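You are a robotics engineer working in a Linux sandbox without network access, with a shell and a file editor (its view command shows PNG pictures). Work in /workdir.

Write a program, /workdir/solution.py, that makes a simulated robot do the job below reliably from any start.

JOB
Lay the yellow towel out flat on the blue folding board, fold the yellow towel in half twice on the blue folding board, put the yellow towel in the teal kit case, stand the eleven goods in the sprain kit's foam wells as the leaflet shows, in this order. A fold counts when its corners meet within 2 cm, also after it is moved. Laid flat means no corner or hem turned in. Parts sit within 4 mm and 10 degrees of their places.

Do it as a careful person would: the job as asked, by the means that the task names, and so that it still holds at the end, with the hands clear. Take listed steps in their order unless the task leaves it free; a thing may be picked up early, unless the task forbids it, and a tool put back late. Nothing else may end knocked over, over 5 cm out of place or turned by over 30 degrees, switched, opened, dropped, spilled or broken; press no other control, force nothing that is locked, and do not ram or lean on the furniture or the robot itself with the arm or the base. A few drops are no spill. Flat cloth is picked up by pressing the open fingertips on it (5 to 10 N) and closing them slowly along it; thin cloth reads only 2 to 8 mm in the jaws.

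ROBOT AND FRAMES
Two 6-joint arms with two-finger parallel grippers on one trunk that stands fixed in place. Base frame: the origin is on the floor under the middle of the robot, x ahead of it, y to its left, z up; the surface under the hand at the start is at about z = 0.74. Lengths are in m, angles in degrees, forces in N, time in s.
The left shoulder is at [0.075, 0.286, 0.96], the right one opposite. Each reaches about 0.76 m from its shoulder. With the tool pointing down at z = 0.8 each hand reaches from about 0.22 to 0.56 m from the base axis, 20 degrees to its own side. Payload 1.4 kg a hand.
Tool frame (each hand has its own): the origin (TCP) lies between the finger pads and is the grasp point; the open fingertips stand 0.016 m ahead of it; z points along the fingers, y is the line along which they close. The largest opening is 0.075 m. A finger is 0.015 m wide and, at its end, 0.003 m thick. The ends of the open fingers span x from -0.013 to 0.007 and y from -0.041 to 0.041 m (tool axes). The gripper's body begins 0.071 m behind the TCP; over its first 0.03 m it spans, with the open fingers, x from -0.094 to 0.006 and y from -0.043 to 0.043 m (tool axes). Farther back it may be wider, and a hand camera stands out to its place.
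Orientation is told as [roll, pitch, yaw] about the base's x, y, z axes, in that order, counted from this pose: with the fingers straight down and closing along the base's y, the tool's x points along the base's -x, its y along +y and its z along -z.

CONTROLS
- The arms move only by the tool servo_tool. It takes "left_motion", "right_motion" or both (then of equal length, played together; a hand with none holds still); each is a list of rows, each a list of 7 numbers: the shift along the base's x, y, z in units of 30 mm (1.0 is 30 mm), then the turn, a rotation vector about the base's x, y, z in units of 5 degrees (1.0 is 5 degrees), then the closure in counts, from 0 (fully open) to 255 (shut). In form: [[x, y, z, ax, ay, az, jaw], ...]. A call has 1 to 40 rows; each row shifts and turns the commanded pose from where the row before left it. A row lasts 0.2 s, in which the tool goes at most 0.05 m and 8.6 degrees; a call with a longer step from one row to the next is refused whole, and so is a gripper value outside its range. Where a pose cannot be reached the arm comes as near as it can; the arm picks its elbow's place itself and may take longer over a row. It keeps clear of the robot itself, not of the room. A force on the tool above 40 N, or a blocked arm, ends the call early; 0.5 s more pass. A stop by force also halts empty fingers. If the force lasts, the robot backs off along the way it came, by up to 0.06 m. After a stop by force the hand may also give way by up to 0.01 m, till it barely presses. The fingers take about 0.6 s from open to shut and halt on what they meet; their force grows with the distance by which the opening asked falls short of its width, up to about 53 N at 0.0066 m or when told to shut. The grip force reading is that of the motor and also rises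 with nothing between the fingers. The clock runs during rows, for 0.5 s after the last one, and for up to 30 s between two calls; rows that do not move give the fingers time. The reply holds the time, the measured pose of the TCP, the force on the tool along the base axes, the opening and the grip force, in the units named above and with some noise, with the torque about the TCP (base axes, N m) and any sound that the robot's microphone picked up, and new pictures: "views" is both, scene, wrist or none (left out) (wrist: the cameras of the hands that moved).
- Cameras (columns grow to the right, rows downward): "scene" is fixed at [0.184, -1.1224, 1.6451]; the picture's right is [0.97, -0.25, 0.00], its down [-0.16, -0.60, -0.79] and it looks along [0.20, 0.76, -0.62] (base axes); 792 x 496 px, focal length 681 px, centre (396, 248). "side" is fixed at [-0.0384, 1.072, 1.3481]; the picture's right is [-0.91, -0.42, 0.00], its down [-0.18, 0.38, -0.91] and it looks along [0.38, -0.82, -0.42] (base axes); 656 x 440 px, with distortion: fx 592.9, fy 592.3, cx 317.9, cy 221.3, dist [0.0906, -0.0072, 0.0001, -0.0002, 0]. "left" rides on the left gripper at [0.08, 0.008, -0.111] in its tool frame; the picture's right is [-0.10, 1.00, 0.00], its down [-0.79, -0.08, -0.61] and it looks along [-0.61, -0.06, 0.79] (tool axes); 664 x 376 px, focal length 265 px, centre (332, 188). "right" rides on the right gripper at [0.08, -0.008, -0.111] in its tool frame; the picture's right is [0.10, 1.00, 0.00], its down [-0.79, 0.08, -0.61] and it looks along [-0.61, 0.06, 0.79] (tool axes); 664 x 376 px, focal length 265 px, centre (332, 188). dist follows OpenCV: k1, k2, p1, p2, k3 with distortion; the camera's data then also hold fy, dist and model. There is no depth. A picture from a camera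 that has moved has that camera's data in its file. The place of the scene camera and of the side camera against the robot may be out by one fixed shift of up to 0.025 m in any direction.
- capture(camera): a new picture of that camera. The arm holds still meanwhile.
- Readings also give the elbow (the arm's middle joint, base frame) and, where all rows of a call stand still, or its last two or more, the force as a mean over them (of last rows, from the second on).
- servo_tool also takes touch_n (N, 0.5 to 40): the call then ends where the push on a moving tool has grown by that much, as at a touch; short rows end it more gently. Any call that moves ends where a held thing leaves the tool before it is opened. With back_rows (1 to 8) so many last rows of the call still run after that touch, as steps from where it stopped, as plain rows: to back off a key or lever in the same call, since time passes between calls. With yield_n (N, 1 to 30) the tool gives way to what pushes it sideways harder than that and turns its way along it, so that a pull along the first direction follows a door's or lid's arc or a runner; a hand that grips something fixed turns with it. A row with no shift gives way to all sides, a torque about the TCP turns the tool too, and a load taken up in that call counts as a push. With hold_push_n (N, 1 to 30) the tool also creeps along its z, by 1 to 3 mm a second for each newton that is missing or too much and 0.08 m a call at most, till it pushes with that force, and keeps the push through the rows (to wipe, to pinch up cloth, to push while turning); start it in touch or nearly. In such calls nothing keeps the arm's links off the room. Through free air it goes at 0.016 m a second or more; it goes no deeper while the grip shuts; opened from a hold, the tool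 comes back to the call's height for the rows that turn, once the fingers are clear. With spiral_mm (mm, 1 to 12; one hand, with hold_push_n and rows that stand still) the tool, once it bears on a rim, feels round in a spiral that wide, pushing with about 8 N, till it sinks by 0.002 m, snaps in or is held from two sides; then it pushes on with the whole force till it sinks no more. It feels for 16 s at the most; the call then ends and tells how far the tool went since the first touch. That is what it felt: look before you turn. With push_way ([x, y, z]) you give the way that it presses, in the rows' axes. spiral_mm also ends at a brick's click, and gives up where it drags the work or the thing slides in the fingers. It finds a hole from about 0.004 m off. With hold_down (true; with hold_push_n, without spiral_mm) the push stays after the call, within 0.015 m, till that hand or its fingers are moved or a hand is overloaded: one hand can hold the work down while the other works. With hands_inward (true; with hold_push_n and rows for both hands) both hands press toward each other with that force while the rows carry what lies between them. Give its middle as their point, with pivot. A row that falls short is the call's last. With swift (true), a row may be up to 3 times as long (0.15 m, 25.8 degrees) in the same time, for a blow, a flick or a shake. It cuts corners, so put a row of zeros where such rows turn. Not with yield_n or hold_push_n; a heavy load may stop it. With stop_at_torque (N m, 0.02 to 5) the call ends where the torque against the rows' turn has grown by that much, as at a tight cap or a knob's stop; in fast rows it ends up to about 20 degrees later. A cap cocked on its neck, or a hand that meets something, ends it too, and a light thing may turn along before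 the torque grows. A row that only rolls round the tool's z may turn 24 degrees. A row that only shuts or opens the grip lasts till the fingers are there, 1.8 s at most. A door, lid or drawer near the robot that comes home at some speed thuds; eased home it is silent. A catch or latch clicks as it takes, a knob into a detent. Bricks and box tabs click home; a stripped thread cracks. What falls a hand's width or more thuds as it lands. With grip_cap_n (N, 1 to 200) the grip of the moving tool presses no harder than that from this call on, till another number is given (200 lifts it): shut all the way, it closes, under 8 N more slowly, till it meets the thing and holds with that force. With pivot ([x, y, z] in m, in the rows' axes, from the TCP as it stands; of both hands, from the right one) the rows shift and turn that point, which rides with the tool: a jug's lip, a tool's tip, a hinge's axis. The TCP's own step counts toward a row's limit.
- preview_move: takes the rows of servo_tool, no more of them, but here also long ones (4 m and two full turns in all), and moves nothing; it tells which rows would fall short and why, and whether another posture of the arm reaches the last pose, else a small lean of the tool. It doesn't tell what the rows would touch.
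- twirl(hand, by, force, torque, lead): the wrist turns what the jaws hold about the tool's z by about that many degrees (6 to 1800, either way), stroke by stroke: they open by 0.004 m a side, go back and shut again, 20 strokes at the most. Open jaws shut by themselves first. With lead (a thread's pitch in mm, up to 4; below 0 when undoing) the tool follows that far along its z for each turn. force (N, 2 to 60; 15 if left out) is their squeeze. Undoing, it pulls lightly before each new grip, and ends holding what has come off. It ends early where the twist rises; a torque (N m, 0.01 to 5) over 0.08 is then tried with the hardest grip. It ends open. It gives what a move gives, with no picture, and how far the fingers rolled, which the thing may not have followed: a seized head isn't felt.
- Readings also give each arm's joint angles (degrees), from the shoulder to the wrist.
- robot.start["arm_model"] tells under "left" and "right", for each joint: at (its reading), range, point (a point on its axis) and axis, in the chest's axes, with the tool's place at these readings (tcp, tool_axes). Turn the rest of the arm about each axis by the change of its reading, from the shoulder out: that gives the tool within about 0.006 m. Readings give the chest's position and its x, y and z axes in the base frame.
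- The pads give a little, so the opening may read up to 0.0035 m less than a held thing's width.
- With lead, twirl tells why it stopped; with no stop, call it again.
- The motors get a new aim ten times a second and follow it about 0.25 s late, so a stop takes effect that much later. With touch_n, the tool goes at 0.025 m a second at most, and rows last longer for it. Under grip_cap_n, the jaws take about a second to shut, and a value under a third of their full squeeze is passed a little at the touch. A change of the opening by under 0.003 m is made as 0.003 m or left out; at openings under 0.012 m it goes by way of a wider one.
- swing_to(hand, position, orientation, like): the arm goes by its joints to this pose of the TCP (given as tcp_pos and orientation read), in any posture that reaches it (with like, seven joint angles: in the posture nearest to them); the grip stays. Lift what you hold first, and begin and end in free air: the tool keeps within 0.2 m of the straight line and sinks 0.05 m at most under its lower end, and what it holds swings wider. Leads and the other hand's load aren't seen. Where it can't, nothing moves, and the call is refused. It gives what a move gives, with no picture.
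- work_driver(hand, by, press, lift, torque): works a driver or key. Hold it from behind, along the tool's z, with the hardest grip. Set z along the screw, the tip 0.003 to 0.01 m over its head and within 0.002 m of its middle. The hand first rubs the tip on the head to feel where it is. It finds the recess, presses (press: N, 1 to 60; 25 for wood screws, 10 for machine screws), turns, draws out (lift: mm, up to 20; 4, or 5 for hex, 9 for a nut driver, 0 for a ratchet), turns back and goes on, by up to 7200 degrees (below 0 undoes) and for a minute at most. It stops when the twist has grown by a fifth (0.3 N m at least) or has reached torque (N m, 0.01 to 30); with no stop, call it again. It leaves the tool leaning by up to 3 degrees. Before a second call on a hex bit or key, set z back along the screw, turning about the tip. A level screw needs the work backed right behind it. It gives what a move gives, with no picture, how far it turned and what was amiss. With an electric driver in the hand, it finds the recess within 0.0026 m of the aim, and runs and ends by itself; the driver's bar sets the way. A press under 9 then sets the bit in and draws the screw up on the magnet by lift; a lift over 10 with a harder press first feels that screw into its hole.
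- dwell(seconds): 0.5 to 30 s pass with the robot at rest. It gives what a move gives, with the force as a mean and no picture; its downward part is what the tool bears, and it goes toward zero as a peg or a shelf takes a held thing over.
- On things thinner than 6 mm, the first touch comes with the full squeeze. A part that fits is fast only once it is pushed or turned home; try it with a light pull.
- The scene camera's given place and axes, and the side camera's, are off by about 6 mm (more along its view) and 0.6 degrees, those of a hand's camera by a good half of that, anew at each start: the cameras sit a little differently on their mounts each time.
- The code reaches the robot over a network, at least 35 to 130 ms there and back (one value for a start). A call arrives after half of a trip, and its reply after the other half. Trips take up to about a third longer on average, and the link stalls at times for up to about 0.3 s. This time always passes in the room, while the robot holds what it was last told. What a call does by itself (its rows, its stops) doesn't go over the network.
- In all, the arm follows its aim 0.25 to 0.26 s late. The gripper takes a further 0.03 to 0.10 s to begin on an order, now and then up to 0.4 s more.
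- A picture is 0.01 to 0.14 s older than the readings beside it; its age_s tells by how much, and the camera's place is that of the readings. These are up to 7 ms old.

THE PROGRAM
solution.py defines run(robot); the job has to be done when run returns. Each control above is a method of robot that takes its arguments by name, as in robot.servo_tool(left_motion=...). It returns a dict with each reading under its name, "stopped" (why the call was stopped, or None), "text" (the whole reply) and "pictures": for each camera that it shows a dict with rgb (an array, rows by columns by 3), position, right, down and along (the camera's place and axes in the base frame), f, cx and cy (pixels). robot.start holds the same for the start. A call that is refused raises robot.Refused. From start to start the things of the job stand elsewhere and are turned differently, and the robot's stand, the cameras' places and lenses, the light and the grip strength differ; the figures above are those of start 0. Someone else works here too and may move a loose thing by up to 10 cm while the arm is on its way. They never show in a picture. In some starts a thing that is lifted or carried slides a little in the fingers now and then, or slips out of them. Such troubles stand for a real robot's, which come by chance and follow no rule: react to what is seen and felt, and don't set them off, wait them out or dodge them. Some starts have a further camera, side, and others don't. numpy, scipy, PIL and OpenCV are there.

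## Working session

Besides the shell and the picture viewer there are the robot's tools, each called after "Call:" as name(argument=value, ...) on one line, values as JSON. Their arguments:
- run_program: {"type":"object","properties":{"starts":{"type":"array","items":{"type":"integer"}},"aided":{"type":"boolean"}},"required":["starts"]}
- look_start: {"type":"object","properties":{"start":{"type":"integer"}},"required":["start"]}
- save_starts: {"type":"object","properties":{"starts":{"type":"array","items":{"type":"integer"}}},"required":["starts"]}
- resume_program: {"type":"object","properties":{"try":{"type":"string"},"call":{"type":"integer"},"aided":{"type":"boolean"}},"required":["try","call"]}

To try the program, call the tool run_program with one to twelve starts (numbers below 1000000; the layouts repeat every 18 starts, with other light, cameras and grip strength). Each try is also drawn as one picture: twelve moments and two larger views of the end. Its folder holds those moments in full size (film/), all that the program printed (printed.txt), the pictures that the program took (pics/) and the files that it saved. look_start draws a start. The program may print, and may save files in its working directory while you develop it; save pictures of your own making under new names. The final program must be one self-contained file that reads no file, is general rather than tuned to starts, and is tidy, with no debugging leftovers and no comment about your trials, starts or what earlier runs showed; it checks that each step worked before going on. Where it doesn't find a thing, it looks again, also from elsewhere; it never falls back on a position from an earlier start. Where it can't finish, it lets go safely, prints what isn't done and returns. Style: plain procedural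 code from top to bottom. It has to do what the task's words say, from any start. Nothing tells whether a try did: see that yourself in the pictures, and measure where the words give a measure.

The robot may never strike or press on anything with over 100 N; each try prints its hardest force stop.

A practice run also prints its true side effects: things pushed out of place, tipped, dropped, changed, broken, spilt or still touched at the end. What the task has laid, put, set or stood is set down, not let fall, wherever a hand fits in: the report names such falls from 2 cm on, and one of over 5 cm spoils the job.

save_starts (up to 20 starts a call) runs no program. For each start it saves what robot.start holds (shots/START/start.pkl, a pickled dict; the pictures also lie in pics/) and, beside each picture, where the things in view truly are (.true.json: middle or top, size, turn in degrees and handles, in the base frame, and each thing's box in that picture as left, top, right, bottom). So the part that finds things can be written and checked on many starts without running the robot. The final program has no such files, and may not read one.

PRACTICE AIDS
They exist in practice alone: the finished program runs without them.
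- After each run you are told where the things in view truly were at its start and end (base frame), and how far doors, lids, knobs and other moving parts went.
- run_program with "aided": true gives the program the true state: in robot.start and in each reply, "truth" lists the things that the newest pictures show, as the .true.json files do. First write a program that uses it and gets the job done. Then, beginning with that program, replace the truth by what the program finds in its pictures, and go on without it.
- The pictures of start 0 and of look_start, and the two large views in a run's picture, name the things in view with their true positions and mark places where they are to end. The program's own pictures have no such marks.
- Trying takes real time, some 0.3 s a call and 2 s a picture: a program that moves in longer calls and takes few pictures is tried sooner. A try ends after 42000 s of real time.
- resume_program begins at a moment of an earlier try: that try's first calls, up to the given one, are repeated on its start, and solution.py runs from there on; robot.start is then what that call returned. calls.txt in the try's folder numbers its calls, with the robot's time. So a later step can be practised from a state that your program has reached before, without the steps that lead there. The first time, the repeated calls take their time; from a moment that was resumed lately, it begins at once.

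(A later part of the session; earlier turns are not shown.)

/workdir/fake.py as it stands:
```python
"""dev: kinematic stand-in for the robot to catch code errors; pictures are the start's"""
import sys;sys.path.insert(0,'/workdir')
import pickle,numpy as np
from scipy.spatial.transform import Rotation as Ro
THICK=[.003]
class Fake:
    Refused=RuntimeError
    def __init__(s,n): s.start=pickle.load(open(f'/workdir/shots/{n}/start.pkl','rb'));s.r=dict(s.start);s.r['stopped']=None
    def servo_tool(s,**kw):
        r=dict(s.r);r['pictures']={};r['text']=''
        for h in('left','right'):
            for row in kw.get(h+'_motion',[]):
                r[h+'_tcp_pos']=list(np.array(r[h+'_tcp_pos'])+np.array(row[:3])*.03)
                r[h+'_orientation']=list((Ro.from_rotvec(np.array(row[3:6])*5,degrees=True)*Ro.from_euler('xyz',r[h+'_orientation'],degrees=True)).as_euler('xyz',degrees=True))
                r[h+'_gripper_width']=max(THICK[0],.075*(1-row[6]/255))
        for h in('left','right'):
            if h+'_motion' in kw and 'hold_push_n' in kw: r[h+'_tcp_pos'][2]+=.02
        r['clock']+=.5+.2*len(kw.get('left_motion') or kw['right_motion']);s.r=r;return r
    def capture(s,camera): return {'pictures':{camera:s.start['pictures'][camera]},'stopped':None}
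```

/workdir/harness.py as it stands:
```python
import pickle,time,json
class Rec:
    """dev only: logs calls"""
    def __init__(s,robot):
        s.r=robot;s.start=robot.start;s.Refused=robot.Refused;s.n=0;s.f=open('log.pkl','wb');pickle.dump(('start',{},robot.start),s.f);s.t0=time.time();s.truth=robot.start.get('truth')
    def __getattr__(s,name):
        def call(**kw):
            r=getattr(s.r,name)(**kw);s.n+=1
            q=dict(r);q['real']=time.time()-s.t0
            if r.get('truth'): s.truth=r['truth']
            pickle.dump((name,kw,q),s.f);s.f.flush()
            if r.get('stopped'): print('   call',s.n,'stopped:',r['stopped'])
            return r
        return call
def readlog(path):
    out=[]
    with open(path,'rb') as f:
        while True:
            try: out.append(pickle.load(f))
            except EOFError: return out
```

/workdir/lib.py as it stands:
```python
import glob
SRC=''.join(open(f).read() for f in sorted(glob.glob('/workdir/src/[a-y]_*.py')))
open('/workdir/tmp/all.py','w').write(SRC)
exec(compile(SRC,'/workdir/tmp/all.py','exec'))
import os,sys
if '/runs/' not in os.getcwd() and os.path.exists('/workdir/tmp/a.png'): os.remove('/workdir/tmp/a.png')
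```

View /workdir/tmp/a.png

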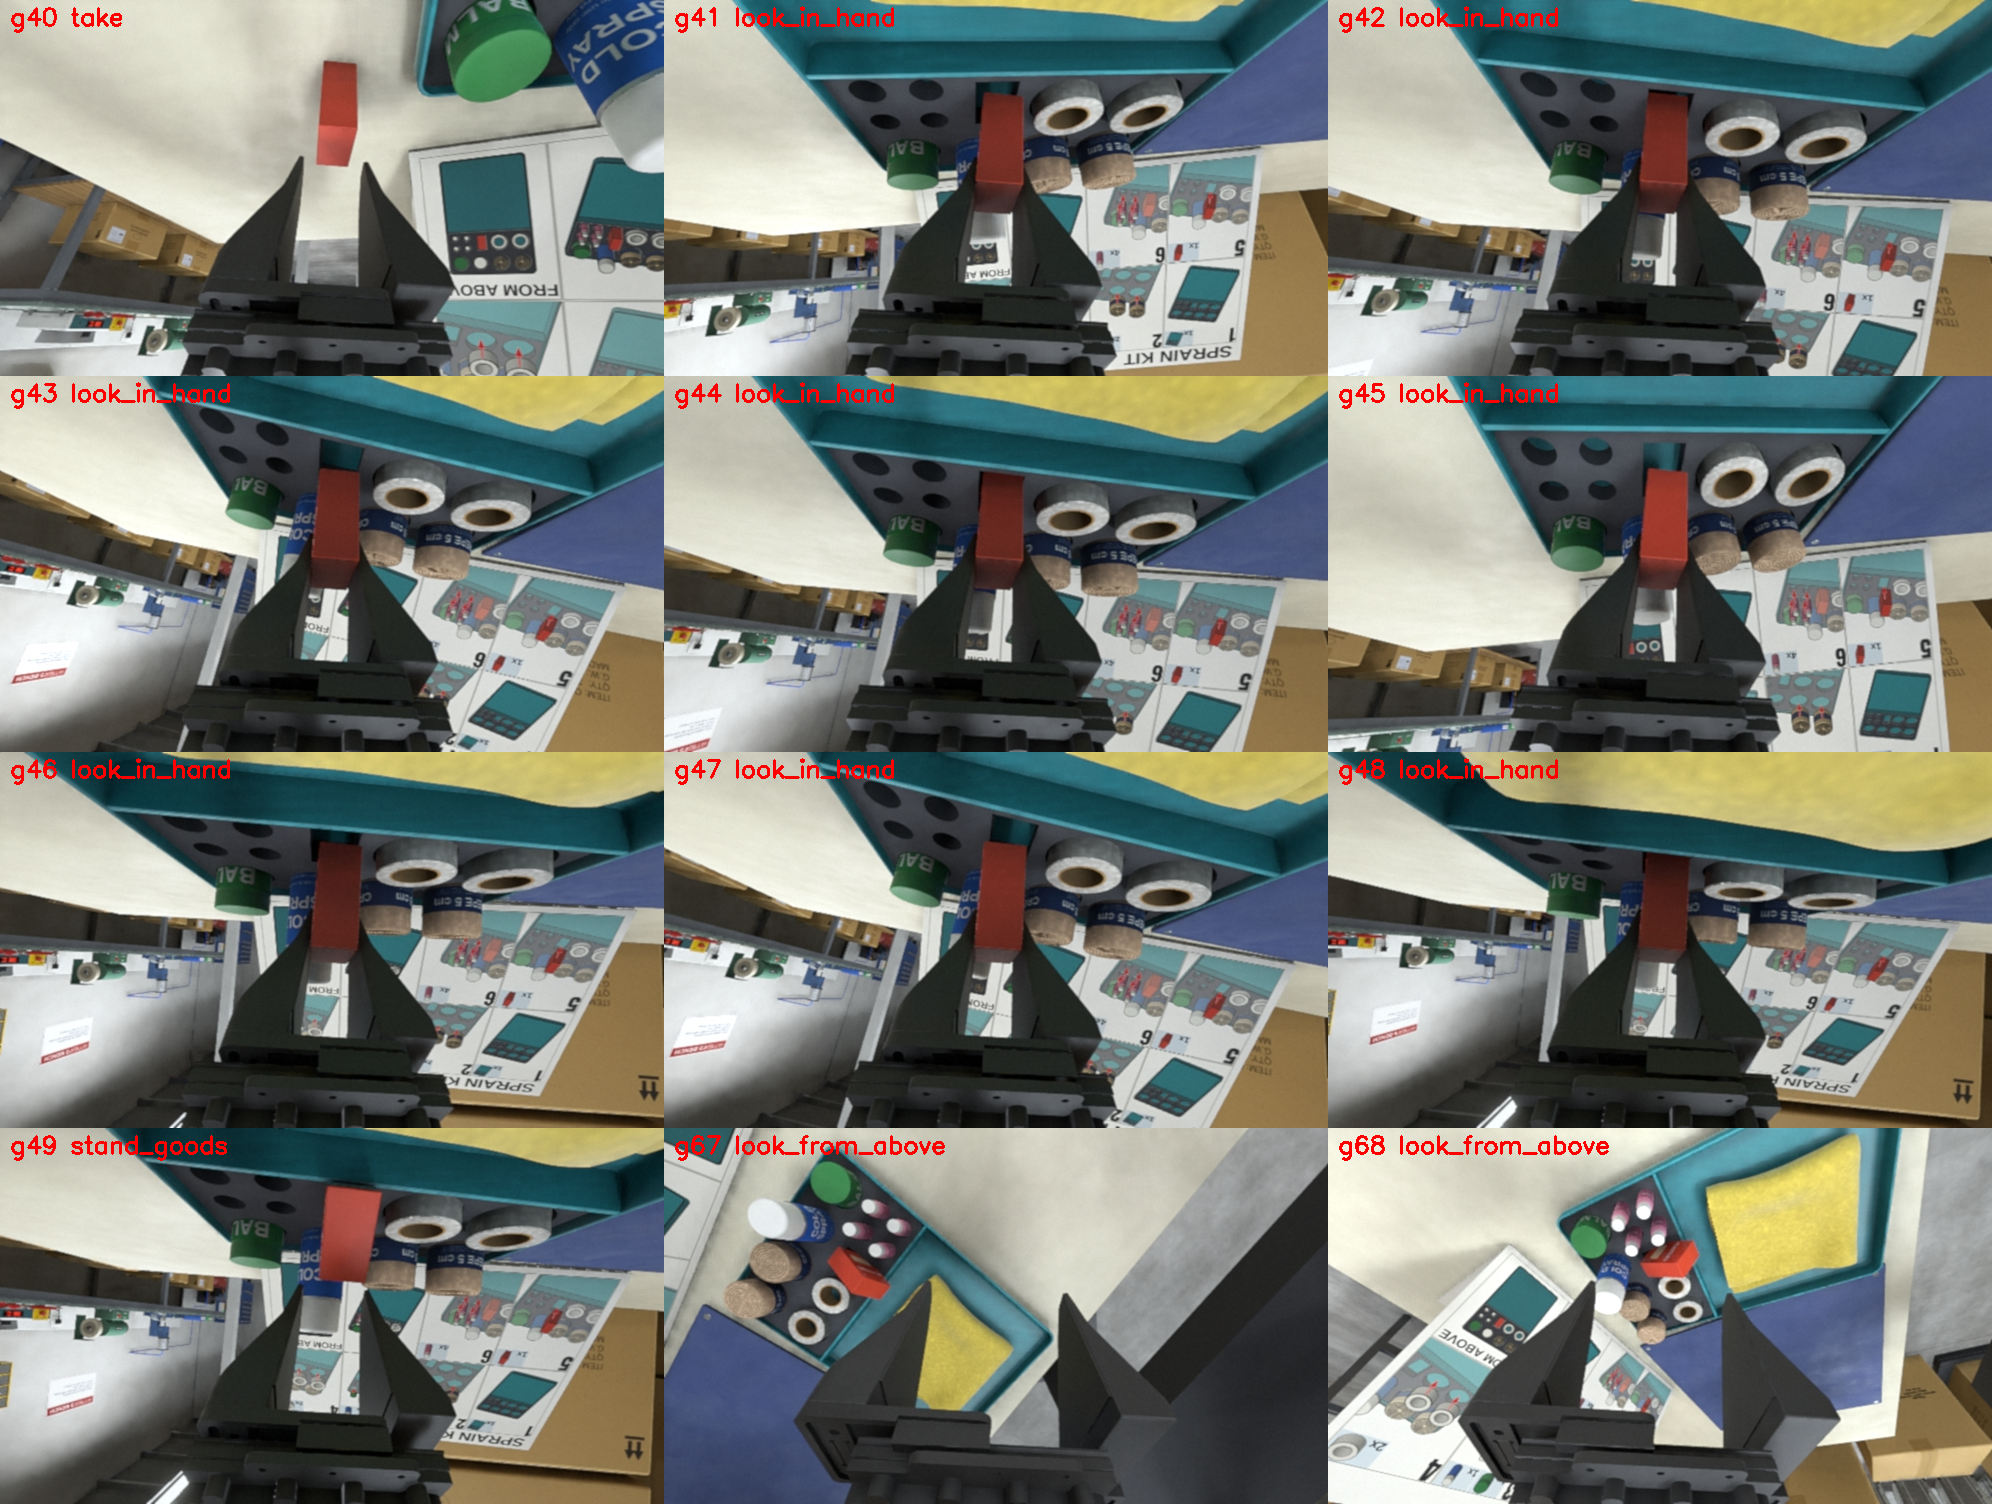

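```bash
cd /workdir; for d in runs/026_start* runs/027_start49 runs/028_start*; do echo -n "$(basename $d | sed s/_start/./) "; grep -E '^6box' $d/dev.txt | sed -E 's/\{#[^}]*\}//g' | cut -c1-300; done; echo; for d in runs/026_start* runs/027_start49 runs/028_start*; do grep -E '^[0-9]+(ban|jar|can|rol|via)' $d/dev.txt | grep -E 'OUT|MISSED|LOOSE|NOFIT|\*' | sed -E 's/\{#[^}]*\}//g' | cut -c1-250 | sed "s/^/$(basename $d | sed s/_start/./) /"; done; cat offline.py
```

```text
026.12 6box t-19 c0.7 g35 #380 see [-4,-3,0]0/0 w22 |11 [0,0,-1]14/13 |11 [0,0,-1]0/3 OUT[5,-5,14] |11 [0,0,-1]12/10 |11 [-1,0,1]6/3 in =>  ok  [0,1,0]0/0 t917 r95 
026.14 6box t-22 c0.6 g32 #275 see [2,2,0]0/0 w21 |11 [0,0,-1]10/11 |11 [0,0,1]2/1 OUT[-1,-1,12] |11 [0,0,-1]16/15 |11 [-1,0,0]1/2 in =>  ok  [1,2,0]0/0 t606 r65 
026.15 6box t-22 c0.6 g34 #400 see [-4,-2,0]0/0 w21 |11 [0,0,0]14/12 |11 [0,-1,0]0/3 OUT[3,-3,14] |11 [0,0,-1]12/10 |11 [0,0,0]1/2 OUT[8,2,14] |11 [0,0,-1]12/10 |11 [-1,0,0]5/3 in =>  ok  [0,1,0]0/0 t986 r101 
026.16 6box t-22 c0.7 g37 #316 see [-1,-1,0]0/0 w21 |11 [0,0,-1]13/12 |11 [0,0,-1]1/1 OUT[2,-5,14] |11 [0,0,0]11/12 |11 [-1,0,0]2/1 in =>  ok  [-1,1,0]0/0 t731 r70 
026.17 6box t-22 c0.6 g36 #314 see [1,0,0]0/0 w21 |11 [1,1,-1]11/12 |11 [0,0,0]3/1 OUT[2,-5,15] |11 [1,1,0]15/15 |11 [0,1,-1]4/2 OUT[1,5,14] |11 [0,0,0]11/10 |11 [0,0,0]2/3 in =>  ok  [-1,1,0]0/0 t722 r70 
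026.19 6box t-29 c1.2 g32 #261 see [-2,-2,0]0/0 w21 |11 [0,0,0]9/12 |11 [-1,0,1]1/5 OUT[1,-1,13] |11 [-1,0,1]12/8 |11 [-1,0,0]4/5 OUT[7,6,15] |11 [-1,0,0]12/8 |11 [2,0,-2]6/2 OUT[1,-3,12] |11 [2,1,-1]11/9 |10 [4,1,-2]4/3 in =>  ok  [0,1,0]0/0 t611 r62 
026.23 6box t-22 c1.0 g29 #400 see [-1,-1,0]0/0 w21 |11 [1,0,-1]11/12 |11 [0,0,0]1/1 in =>  ok  [1,0,0]0/0 t931 r98 
026.24 6box t-32 c1.5 g27 #332 see [0,-1,0]0/0 w21 |11 [0,0,0]11/12 |11 [0,0,0]1/1 in =>  ok  [1,1,0]0/0 t774 r81 
026.27 6box t-45 c2.6 g30 #281 see [-1,-2,0]0/0 w21 |11 [0,1,-1]16/12 |10 [1,1,-1]1/5 in  =>  ok  [-1,1,0]0/0 t674 r67 
026.28 6box t-27 c0.9 g58 #467 see [-1,-1,0]0/0 w21 |11 [1,0,-1]12/12 |11 [0,-1,0]5/1 in =>  ok  [-1,1,0]0/0 t1073 r105 
026.29 6box t-22 c0.6 g30 #239 see [-1,0,0]0/0 w21 |11 [1,0,-1]12/13 |11 [0,0,-1]1/1 OUT[6,-3,14] |11 [-1,0,0]12/11 |11 [-1,0,0]4/1 in =>  ok  [0,2,0]0/0 t553 r54 
026.31 6box* t-65 c7.0 g34 #232  NEW34 box [886,-454] ? m0.82 GONE34 box [778,-393] [4,0,0]0/0 MISSED(a good is not where it was) MISSED(a good seems out of reach) NEW36 box [766,-397] [-7,-4,0]0/0 m0.68 MISSED(a good seems out of reach) 
6box* t-65 c4.4 g37 #239 NEW37 box [824,-432] ? m0.81 GONE37 box [766,-397] [-7,-4,0]0/0 MISSED(a good is not where it was) NEW38 box [767,-397] [-6,-4,0]0/0 m0.67 MISSED(a good seems out of reach) 
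6box* t-65 c4.5 g39 #243 NEW39 box [815,-431] ? m0.80 GONE39 box [767,-397] [-6,-4,0]0/0 MISSED(a good is not where it was) NEW40 box [770,-400] [-4,-6,0]0/0 m0.64 MISSED(a good seems out of reach) 
6box* t-67 c6.4 g41 #247 NEW41 box [814,-439] ? m0.78 GONE41 box [770,-400] [-4,-6,0]0/0 MISSED(a good is not where it was) NEW42 box [760,-399] [-13,-6,0]0/0 m0.79 
027.49 6box* t-67 c6.4 g30 #112  see [3,-2,0]0/0 w39 |00 [-2,1,-4]5/3 
6box t-22 c0.8 g34 #129 see [0,-1,0]0/0 w22 |11 [0,0,-1]15/13 |11 [-2,0,0]2/3 in =>  ok  [1,0,0]0/0 t289 r17 
028.65 6box t-22 c0.6 g27 #473 see [0,1,0]0/0 w21 |11 [0,0,-1]14/13 |11 [-1,0,1]6/3 in =>  ok  [0,0,0]0/0 t1065 r152 
028.66 6box t-7 c2.7 g39 #295 see [-2,-4,0]0/0 w21 |11 [1,0,-1]13/13 |11 [-1,0,1]4/1 in =>  ok  [-1,1,0]0/0 t678 r72 
028.67 028.68 6box t-22 c0.6 g34 #308 see [1,2,0]0/0 w21 |11 [1,1,-1]12/11 |11 [-1,0,1]6/1 in =>  ok  [0,2,0]0/0 t705 r88 
028.69 6box t-22 c0.7 g27 #486 see [-3,-2,0]0/0 w21 |11 [1,0,-1]12/13 |11 [0,-1,-1]1/1 OUT[2,-3,13] |11 [0,0,-1]11/12 |11 [0,0,-1]1/2 OUT[5,0,13] |11 [0,0,-1]10/11 |11 [1,0,0]1/1 OUT[2,4,13] |11 [0,0,0]11/11 |11 [0,-1,-1]1/1 in =>  ok  [1,-1,0]0/0 t1155 r150 
028.70 6box t-22 c0.8 g33 #277 see [0,0,0]0/0 w21 |11 [1,0,-1]12/12 |11 [1,0,-1]1/2 OUT[3,-5,13] |11 [0,0,0]12/11 |11 [-1,0,0]6/2 in =>  ok  [-1,1,0]0/0 t659 r67 
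028.71 6box t-22 c0.8 g87 #473 see [1,0,0]0/0 w21 |11 [0,0,1]8/12 |11 [0,0,2]1/11 OUT[-1,1,12] |11 [-2,0,2]19/9 |11 [1,0,-2]1/15 OUT[8,5,16] |11 [1,0,-2]10/10 |10 [2,0,-6]3/12 in =>  ok  [0,-1,0]0/0 t1078 r112 
028.72 6box t-22 c0.6 g31 #268 see [0,1,0]0/0 w21 |11 [0,1,-1]12/12 |11 [0,0,0]2/1 OUT[1,0,12] |11 [0,1,0]13/13 |11 [-1,0,0]3/1 in =>  ok  [-1,2,0]0/0 t624 r61 
028.73 6box t-32 c1.2 g29 #243 see [-2,0,0]0/0 w21 |11 [-1,0,1]15/12 |11 [-1,0,0]1/3 in =>  ok  [-1,1,0]0/0 t562 r54 
028.74 6box t-25 c1.0 g40 #423 see [-2,-1,0]0/0 w21 |11 [-1,0,1]9/12 |11 [-2,0,1]0/5 OUT[0,-1,13] |11 [-1,0,1]10/16 |11 [-1,1,1]3/8 OUT[-1,1,11] |11 [-1,0,1]23/8 |11 [0,0,-1]1/10 OUT[7,3,16] |11 [1,0,-1]11/8 |10 [2,0,-5]1/12 in  =>  ok  [12,0,-4]0/59 t1015 r141 
028.75 6box t-22 c0.8 g39 #311 see [-1,0,0]0/0 w21 |11 [0,0,-1]13/13 |11 [0,0,0]0/3 OUT[2,-1,13] |11 [0,1,0]15/15 |11 [0,0,0]1/2 OUT[2,4,13] |11 [0,0,0]12/12 |11 [0,0,0]2/1 in =>  ok  [1,1,0]0/0 t729 r78 
028.76 6box* t7 c0.4 g34 #375 see [-3,-1,0]0/0 w21 |00 [-2,-1,-2]2/2 
6box t-22 c0.6 g37 #388 see [1,0,0]0/0 w21 |11 [0,1,0]10/12 |11 [1,1,1]4/3 OUT[-2,1,12] |11 [0,1,1]11/8 |11 [-2,0,1]2/9 OUT[0,-2,13] |11 [-2,0,2]21/9 |11 [2,1,-2]1/5 OUT[12,5,14] |11 [2,1,-2]12/9 |10 [3,1,-1]5/4 in =>  ok  [-1,2,0]0/0 t921 r120 

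026.12 4rol t-19 c0.6 g19 #315 GONE19 roll [173,-141] ? see [-1,-2,0]0/0 w39 |10 [0,-1,0]12/12 |10 [0,0,0]1/2 OUT[6,-2,14] |10 [0,0,1]11/12 |10 [0,0,0]1/2 OUT[7,-3,14] |10 [0,-1,0]12/11 |10 [0,0,1]0/2 in =>  ok  [0,1,0]0/0 t803 r87 
026.12 5rol t-14 c0.5 g27 #348 see [0,1,0]0/0 w41 |11 [0,0,-1]12/12 |11 [0,-1,0]0/1 OUT[2,-1,13] |11 [0,1,1]12/12 |11 [0,0,0]1/1 OUT[2,2,14] |11 [0,0,0]12/12 |11 [-1,1,1]1/1 in =>  ok  [-1,0,0]0/0 t870 r91 
026.12 10via t-29 c0.9 g53 #450 see [-3,-1,0]0/0 w15 |10 [0,-1,0]15/11 |00 [-5,-1,-1]5/4 OUT[-6,0,0] |00 [-3,-1,0]22/17 |00 [-5,-1,0]5/5 in =>  ok  [1,1,0]0/0 t1068 r103 
026.14 4rol t-29 c1.2 g20 #230 see [-1,4,0]0/0 w40 |10 [-1,0,2]13/13 |11 [0,0,1]1/4 OUT[5,-4,16] |10 [-1,0,1]11/10 |10 [-2,-1,1]1/4 in =>  ok  [2,0,0]0/0 t520 r60 
026.14 5rol t-25 c0.8 g26 #254 see [-1,1,0]0/0 w41 |11 [-1,0,0]11/12 |11 [-1,0,0]1/3 OUT[4,-2,15] |11 [-1,0,1]11/10 |11 [-1,-1,2]1/3 in =>  ok  [-1,2,0]0/0 t563 r63 
026.15 4rol t-19 c0.7 g20 #350 see [0,-1,0]0/0 w39 |10 [1,-1,0]12/12 |10 [0,0,0]1/1 OUT[6,3,14] |10 [1,-1,1]11/12 |10 [1,-1,0]2/3 OUT[4,-3,15] |11 [0,-1,0]11/10 |10 [1,-1,1]0/1 OUT[3,1,14] |11 [1,-1,0]11/11 |10 [0,-1,1]0/1 in =>  ok  [-1,1,0]0/0 t887 r95 
026.15 10via* t27 c0.9 g54 #475 see [-4,2,0]0/0 w15 |00 [-2,-2,-2]1/1 
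026.16 1ban t-25 c0.6 g7 #203 see [0,-1,0]0/0 w41 |11 [-1,0,0]10/11 |11 [0,0,-1]1/2 OUT[2,-2,11] |11 [0,0,0]12/12 |11 [0,-1,-1]1/2 in =>  ok  [0,1,0]0/0 t504 r57 
026.16 4rol t-19 c0.6 g21 #256 see [0,-2,0]0/0 w41 |10 [0,-2,1]11/12 |10 [0,-1,1]1/2 OUT[2,-2,13] |10 [1,-1,2]11/12 |10 [0,0,0]1/2 OUT[7,0,14] |11 [0,0,1]12/11 |10 [0,0,0]0/1 OUT[2,1,14] |10 [0,-1,1]12/10 |10 [0,0,1]0/1 in =>  ok  [0,0,0]0/0 t642 r65 
026.16 5rol t-14 c0.5 g31 #292 see [-3,1,0]0/0 w41 |11 [-1,0,0]12/12 |11 [-1,1,2]1/1 OUT[3,0,15] |11 [-2,1,1]12/12 |11 [-2,2,2]0/0 in =>  ok  [1,1,0]0/0 t690 r68 
026.16 8via t-12 c0.2 g47 #353 see [0,0,0]0/0 w15 |11 [0,0,0]16/17 |10 [0,0,0]0/1 OUT[2,1,12] |11 [0,0,0]16/17 |10 [0,0,1]0/1 in =>  ok  [0,2,0]0/0 t812 r75 
026.17 0ban t-37 c1.5 g4 #190 see [0,0,0]0/0 w41 |11 [1,1,-1]12/13 |11 [0,2,-1]0/1 OUT[3,3,12] |11 [2,2,-1]10/10 |11 [1,1,-1]2/2 OUT[8,0,18] |11 [1,2,-1]11/11 |11 [0,0,-1]1/0 in =>  ok  [1,1,0]0/0 t484 r55 
026.17 4rol t-27 c1.0 g24 #267 GONE24 roll [834,-104] ? see [0,0,0]0/0 w41 |10 [-1,0,1]11/12 |10 [0,1,1]1/3 OUT[2,0,13] |11 [0,0,1]13/12 |10 [-1,-1,1]2/4 in =>  ok  [1,1,0]0/0 t621 r63 
026.17 5rol t-37 c1.8 g30 #291 NEW30 roll [808,-100] ? m0.66 see [-5,-3,0]0/0 w40 |11 [0,-2,1]11/12 |11 [0,-1,0]2/2 OUT[5,-1,15] |11 [0,0,1]12/10 |11 [0,-1,1]1/6 in =>  ok  [1,1,0]0/0 t671 r66 
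026.19 4rol t-4 c0.4 g20 #212 see [0,0,0]0/0 w41 |11 [0,-1,1]11/12 |10 [-1,-1,0]0/1 OUT[1,-1,12] |11 [-1,-1,0]12/13 |11 [0,0,1]0/1 in =>  ok  [1,0,0]0/0 t489 r53 
026.19 5rol t-4 c0.4 g26 #235 see [-2,0,0]0/0 w41 |11 [-1,-1,0]12/12 |11 [-1,-1,0]1/1 OUT[2,-1,13] |11 [0,-1,0]12/12 |11 [0,-1,1]0/1 in =>  ok  [0,-1,0]0/0 t538 r57 
026.23 4rol t-4 c0.3 g19 #361 GONE19 roll [171,-257] ? see [1,1,0]0/0 w39 |11 [0,0,0]11/12 |10 [0,0,0]1/1 OUT[1,-3,12] |11 [0,0,0]12/12 |11 [1,-1,1]1/1 in =>  ok  [0,-2,0]0/0 t859 r94 
026.23 7via t-14 c0.3 g33 #416 see [-2,0,0]0/0 w15 |11 [0,1,-1]16/17 |11 [0,1,-1]1/2 OUT[3,1,13] |11 [0,1,0]16/18 |11 [-1,0,-1]1/2 in =>  ok  [-1,1,0]0/0 t982 r101 
026.24 7via t-27 c0.7 g31 #347 see [0,1,0]0/0 w15 |11 [1,0,0]14/15 |11 [0,0,-1]2/1 OUT[2,0,12] |11 [1,1,-1]19/19 |11 [0,0,-1]5/1 in =>  ok  [-1,1,0]0/0 t825 r83 
026.27 4rol t-22 c0.6 g20 #242 see [0,0,0]0/0 w38 |10 [0,0,0]11/12 |11 [0,0,-1]1/2 OUT[7,-3,14] |11 [0,1,0]11/11 |10 [-1,0,0]0/2 in =>  ok  [1,-1,0]0/0 t597 r62 
026.27 10via* t-54 c1.2 g46 #346 MISSED(there is no room for the fingers) 
026.27 10via* t-57 c1.4 g47 #348 see [-2,-1,0]0/0 w15 |00 [-4,-2,-1]1/1 
026.28 0ban t-47 c2.6 g7 #275 see [-6,-3,0]0/0 w41 |11 [1,2,-2]12/12 |11 [1,2,-1]0/2 OUT[1,2,13] |11 [1,3,-1]11/12 |11 [0,0,-1]1/1 in =>  ok  [1,1,0]0/0 t656 r81 
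026.28 1ban t-47 c2.8 g13 #298 MISSED(there is no room for the fingers) 
026.28 1ban* t-54 c1.1 g15 #302 see [-5,-4,0]0/0 w41 |00 [-6,-2,-4]2/0 
026.28 2jar t-29 c0.9 g22 #331 see [0,1,0]0/0 w38 |11 [-3,-1,2]14/11 |11 [-3,-1,2]3/10 in =>  LOOSE +3 [-1,-1,-6]16/52 t787 r88 
026.28 2jar t-37 c1.8 g29 #356 see [0,-1,-6]16/52 w38 |11 [14,3,1]10/66 |11 [12,2,-6]29/65 OUT[-6,-1,4] MISSED(a good does not go into its well) |00 [-6,-12,1]7/65 
026.28 2jar t-29 c0.9 g34 #374 NEW34 jar [361,-406] [-4,1,0]90/89 m0.74 GONE34 jar [368,-384] [-5,4,1]0/89 MISSED(a good is not where it was) 
026.28 2jar* t59 c9.0 g35 #376 GONE35 roll [338,-346] ? see [-4,1,0]90/89 w38 |00 [-6,0,0]88/90 NEW37 roll [330,-271] [0,1,0]0/0 m0.87 
026.28 2jar* t37 c1.3 g38 #388 see [1,-7,0]90/89 w38 |00 [2,-8,2]0/2 
026.28 4rol t-37 c1.7 g50 #434 see [0,-1,0]0/0 w39 |10NOFIT [0,-2,-1]12/13 |10 [-2,-1,1]3/1 in =>  ok  [1,1,0]0/0 t1006 r101 
026.29 5rol t-4 c0.5 g24 #215 see [1,-3,0]0/0 w41 |11 [0,0,0]12/12 |11 [0,0,0]1/3 OUT[5,-1,14] |11 [1,-1,0]12/13 |11 [0,-1,1]1/2 in =>  ok  [1,1,0]0/0 t509 r50 
026.31 0ban t-35 c1.3 g5 #123 NEW5 bandage [279,-285] [-1,-2,0]0/0 m0.85 GONE5 bandage [338,-298] ? MISSED(a good is not where it was) 
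026.31 4rol t-25 c0.7 g22 #186 see [-2,-1,0]0/0 w41 |10 [0,0,2]12/13 |11 [0,0,1]1/3 OUT[7,0,16] |10 [-1,0,1]12/10 |10 [0,0,1]0/3 in =>  ok  [1,1,0]0/0 t431 r45 
026.31 5rol t-22 c0.7 g28 #210 see [0,-1,0]0/0 w39 |11 [-1,-1,2]12/12 |11 [0,-1,2]1/3 OUT[4,-1,15] |11 [-2,-1,1]11/10 |11 [-1,-1,1]1/3 in =>  ok  [-1,-1,0]0/0 t475 r48 
027.49 4rol t-25 c0.8 g20 #72 see [-1,0,0]0/0 w41 |11 [-3,-2,1]13/11 |11 [-1,-1,1]1/3 OUT[2,0,15] |11 [-2,-3,1]12/11 |10 [-1,-1,1]1/2 in =>  ok  [-3,2,0]0/0 t183 r11 
028.66 4rol t-19 c0.6 g27 #246 GONE27 roll [439,-280] ? see [0,-1,0]0/0 w39 |10 [0,0,0]11/12 |10 [0,0,-1]1/2 OUT[2,-2,13] |10 [0,0,1]11/13 |10 [0,0,0]1/3 OUT[1,-2,12] |10 [0,0,0]13/12 |10 [0,0,1]0/2 in =>  ok  [0,2,0]0/0 t608 r65 
028.68 4rol t-29 c1.2 g20 #253 see [-1,-1,0]0/0 w40 |11 [0,0,1]13/13 |11 [0,0,1]2/4 OUT[6,-4,16] |11 [-1,0,1]10/9 |10 [-1,0,1]1/4 in =>  ok  [0,-1,0]0/0 t610 r77 
028.68 5rol t-25 c0.7 g26 #277 see [0,1,0]0/0 w41 |10 [0,0,1]11/12 |11 [0,-1,0]1/3 OUT[5,-5,15] |11 [-1,0,0]12/10 |11 [0,0,0]1/4 OUT[3,1,15] |11 [-1,0,0]12/9 |10 [-1,-1,1]0/4 in =>  ok  [-1,1,0]0/0 t672 r84 
028.69 8via t-12 c0.2 g41 #537 see [-1,-1,0]0/0 w15 |00 [-1,1,0]15/16 |10 [1,0,1]1/1 OUT[3,2,14] |11 [0,-2,0]16/16 |00 [-1,-1,0]0/0 in =>  ok  [-1,1,0]0/0 t1239 r158 
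028.69 10via* t27 c0.9 g51 #573 see [-3,1,0]0/0 w15 |00 [-5,0,-2]1/1 
028.70 0ban t-27 c0.7 g4 #163 see ? w0 MISSED(the fingers did not close on the good) NEW6 bandage [445,-429] [0,1,0]0/0 m0.71 
028.70 4rol t-19 c0.6 g23 #238 see [0,-1,0]0/0 w41 |10 [1,-1,1]12/12 |10 [1,0,0]1/2 OUT[2,-1,12] |10 [1,-1,1]11/12 |10 [0,-2,1]2/3 in =>  ok  [2,0,0]0/0 t580 r57 
028.70 10via t-35 c1.2 g51 #347 see [2,0,0]0/0 w15 |10 [1,0,1]16/17 |00 [-3,-1,-2]7/3 OUT[-6,-3,-1] |00 [-2,0,0]22/20 |00 [-4,-1,-2]6/3 in =>  ok  [0,1,0]0/0 t806 r84 => rol ok +1 [0,3,0]0/0 t813 r84 => rol ok +1 [0,0,0]0/0 t815 r84 
028.71 1ban* t4 c0.3 g11 #205 see [0,2,0]0/0 w41 |00 [-2,-1,-1]1/0 
028.71 4rol t-27 c1.0 g26 #264 GONE26 vial [614,-59] [1,1,0]0/0 see [0,-2,0]0/0 w41 |11 [-1,-3,2]12/12 |10 [-1,-1,1]1/3 OUT[1,-3,16] |11 [-2,-1,2]12/10 |11 [-2,-1,2]1/2 OUT[4,1,17] |11 [-1,-2,1]11/10 |11 [-1,-1,2]1/2 OUT[2,4,16] |11 [-2,-1,1]13/10 |11 [-2,-
028.71 4rol t-27 c1.0 g45 #326 see [-3,-1,0]0/0 w41 |11 [-1,-2,2]12/12 |11 [-2,-2,1]1/3 OUT[7,-4,16] |11 [-3,-2,2]12/11 |11 [-1,-1,1]1/3 OUT[5,-1,17] |11 [-2,-2,1]11/10 |11 [-2,-2,2]1/2 OUT[1,1,16] |11 [-2,-2,1]12/9 |11 [-2,-2,2]0/2 OUT[1,1,16] |11 [-3,-2,2
028.71 5rol t-37 c1.8 g64 #396 NEW65 roll [796,-110] ? m0.69 see [-7,-4,0]0/0 w40 |11 [-3,-4,1]11/12 |11 [-2,-4,1]7/3 OUT[5,0,14] |11 [-2,-3,1]11/11 |11 [-2,-2,1]1/3 OUT[6,-1,16] |11 [-2,-2,3]11/16 |11 [-1,-2,2]1/5 OUT[0,-2,14] |11 [-2,-2,0]11/9 |11 [-1,-1,
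028.71 5rol t-25 c1.0 g80 #449 see [-2,0,0]0/0 w38 |11 [-1,-2,2]12/13 |11 [-1,-1,1]2/2 OUT[8,-3,16] |11 [-1,-1,2]12/10 |11 [-1,-2,2]1/4 in =>  ok  [0,0,0]0/0 t1020 r105 
028.71 10via t-25 c0.6 g107 #556 see ? w0 MISSED(the fingers did not close on the good) 
028.72 4rol t-25 c0.7 g19 #222 see [0,-1,0]0/0 w41 |10 [0,0,1]13/13 |10 [0,1,0]0/3 OUT[2,-3,14] |11 [-1,0,1]12/10 |10 [-1,0,1]1/4 in =>  ok  [0,0,0]0/0 t537 r52 
028.72 5rol t-35 c1.7 g25 #246 see [-5,-1,0]0/0 w40 |11 [-1,-1,1]11/12 |11 [-1,0,1]0/4 OUT[5,-3,15] |11 [-1,-1,1]12/10 |11 [-1,-1,1]0/5 in =>  ok  [-1,-1,0]0/0 t583 r56 
028.73 4rol t-4 c0.4 g19 #204 see ? w0 MISSED(the fingers did not close on the good) NEW20 roll [410,-270] [-1,0,0]0/0 m0.68 
028.73 10via t-45 c2.3 g45 #306 MISSED(the fingers did not close on the good) NEW46 vial [705,-345] [0,1,0]0/0 m0.52 
028.74 2jar t-27 c0.6 g19 #339 see [-2,-2,0]0/0 w38 |11 [-3,-1,4]11/12 |11 [-3,0,2]4/1 OUT[10,3,17] |11 [-3,0,2]13/8 |11 [-4,0,1]4/7 in =>  ok  [1,1,0]0/0 t824 r124 
028.74 5rol t-25 c1.0 g34 #401 see [-2,-2,0]0/0 w41 |11 [-1,-1,1]12/13 |11 [0,-1,1]1/1 OUT[6,-4,15] |11 [-1,-1,1]12/11 |11 [0,-2,1]1/1 in  =>  ok  [-1,0,0]0/0 t938 r132 
028.75 0ban t-29 c0.7 g4 #175 see [-1,-4,0]0/0 w41 |11 [-1,-1,0]13/13 |11 [0,1,0]1/1 OUT[8,-1,14] |11 [-1,0,0]12/12 |11 [-2,0,0]1/2 in =>  ok  [-2,0,0]0/0 t453 r49 
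028.75 1ban* t29 c2.0 g10 #197   MISSED(the fingers did not close on the good) NEW11 bandage [177,-277] [-1,1,0]0/0 m0.88 
028.75 1ban* t29 c3.3 g12 #205   see [-2,1,0]0/0 w41 |00 [-3,-3,1]1/5 
028.75 4rol t-19 c0.6 g27 #263 see [-1,-3,0]0/0 w40 |11 [0,-1,1]12/12 |10 [0,-1,1]1/2 OUT[4,1,14] |10 [0,-1,1]11/13 |10 [-1,-1,0]10/12 OUT[1,1,10] |10 [-1,-1,1]13/14 |10 [-1,0,1]1/5 in =>  ok  [0,1,0]0/0 t644 r68 
028.76 5rol t-22 c0.7 g24 #339 see [-4,0,0]0/0 w40 |11 [0,1,0]11/11 |11 [-1,3,1]0/2 OUT[2,1,14] |11 [-2,4,1]11/10 |11 [-1,2,1]1/1 OUT[5,4,16] |11 [-1,2,2]12/12 |11 [-1,3,1]1/2 OUT[5,3,16] |11 [-2,2,1]12/10 |11 [-2,3,1]0/2 in =>  ok  [-1,0,0]0/0 t819 r109 
import sys;sys.path.insert(0,'/workdir')
exec(open('/workdir/lib.py').read())
from harness import *
import fake,glob
np.set_printoptions(precision=3,suppress=True,linewidth=220)
def first(run,s):
    with open(f'/workdir/runs/{run}_start{s}/log.pkl','rb') as f: return pickle.load(f)[2]
def boot(run,s):
    rb=SimpleNamespace(start=first(run,s));set_up(rb);begin_calibration(rb.start['pictures'])
def revive(d):
    v=SimpleNamespace(**d);v.rgb=v.rgb.astype(np.float32);v.hidden=v.hidden.astype(np.float32);v.shade=(cv2.GaussianBlur(v.rgb,(0,0),.7)+2)/v.gain.astype(np.float32);paint(v);return v
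def load(run,s,m):
    d=pickle.load(open(f'/workdir/runs/{run}_start{s}/s%02d.pkl'%m,'rb'));S.x=d['x'];S.size=d['size']
    for h in HANDS: S.q[h]=joints_for(h,rest_pose(h))
    d['views']=[revive(v) for v in d['views']];d['extra']=[revive(v) for v in d['extra']];d['shape']=towel_shape(d['views'],d['layers']);return SimpleNamespace(**d)
```

```bash
cd /workdir; ls; wc -l src/*.py; cat solution.py
```

```text
__pycache__
brief.py
calls.py
carrydev.py
dev.py
devlib.py
exp27.py
fake.py
gl.py
gooddev.py
harness.py
joints.py
lib.py
maps.py
offline.py
pics
runs
shots
solution.py
src
start0
tb.py
tile.py
tmp
towdev.py
viz.py
   266 src/a_core.py
   452 src/b_sight.py
   352 src/c_move.py
   187 src/d_cloth_sight.py
   446 src/e_towel.py
   263 src/f_goods_sight.py
   437 src/g_goods.py
    28 src/h_run.py
  2431 total
import sys,os;sys.path.insert(0,'/workdir')
for f in ('lib','devlib','towdev','gooddev'): exec(open('/workdir/%s.py'%f).read())
job=run
def run(robot):
    try: job(Rec(robot));P('\nDONE')
    except Exception: P(traceback.format_exc()[-500:])
```

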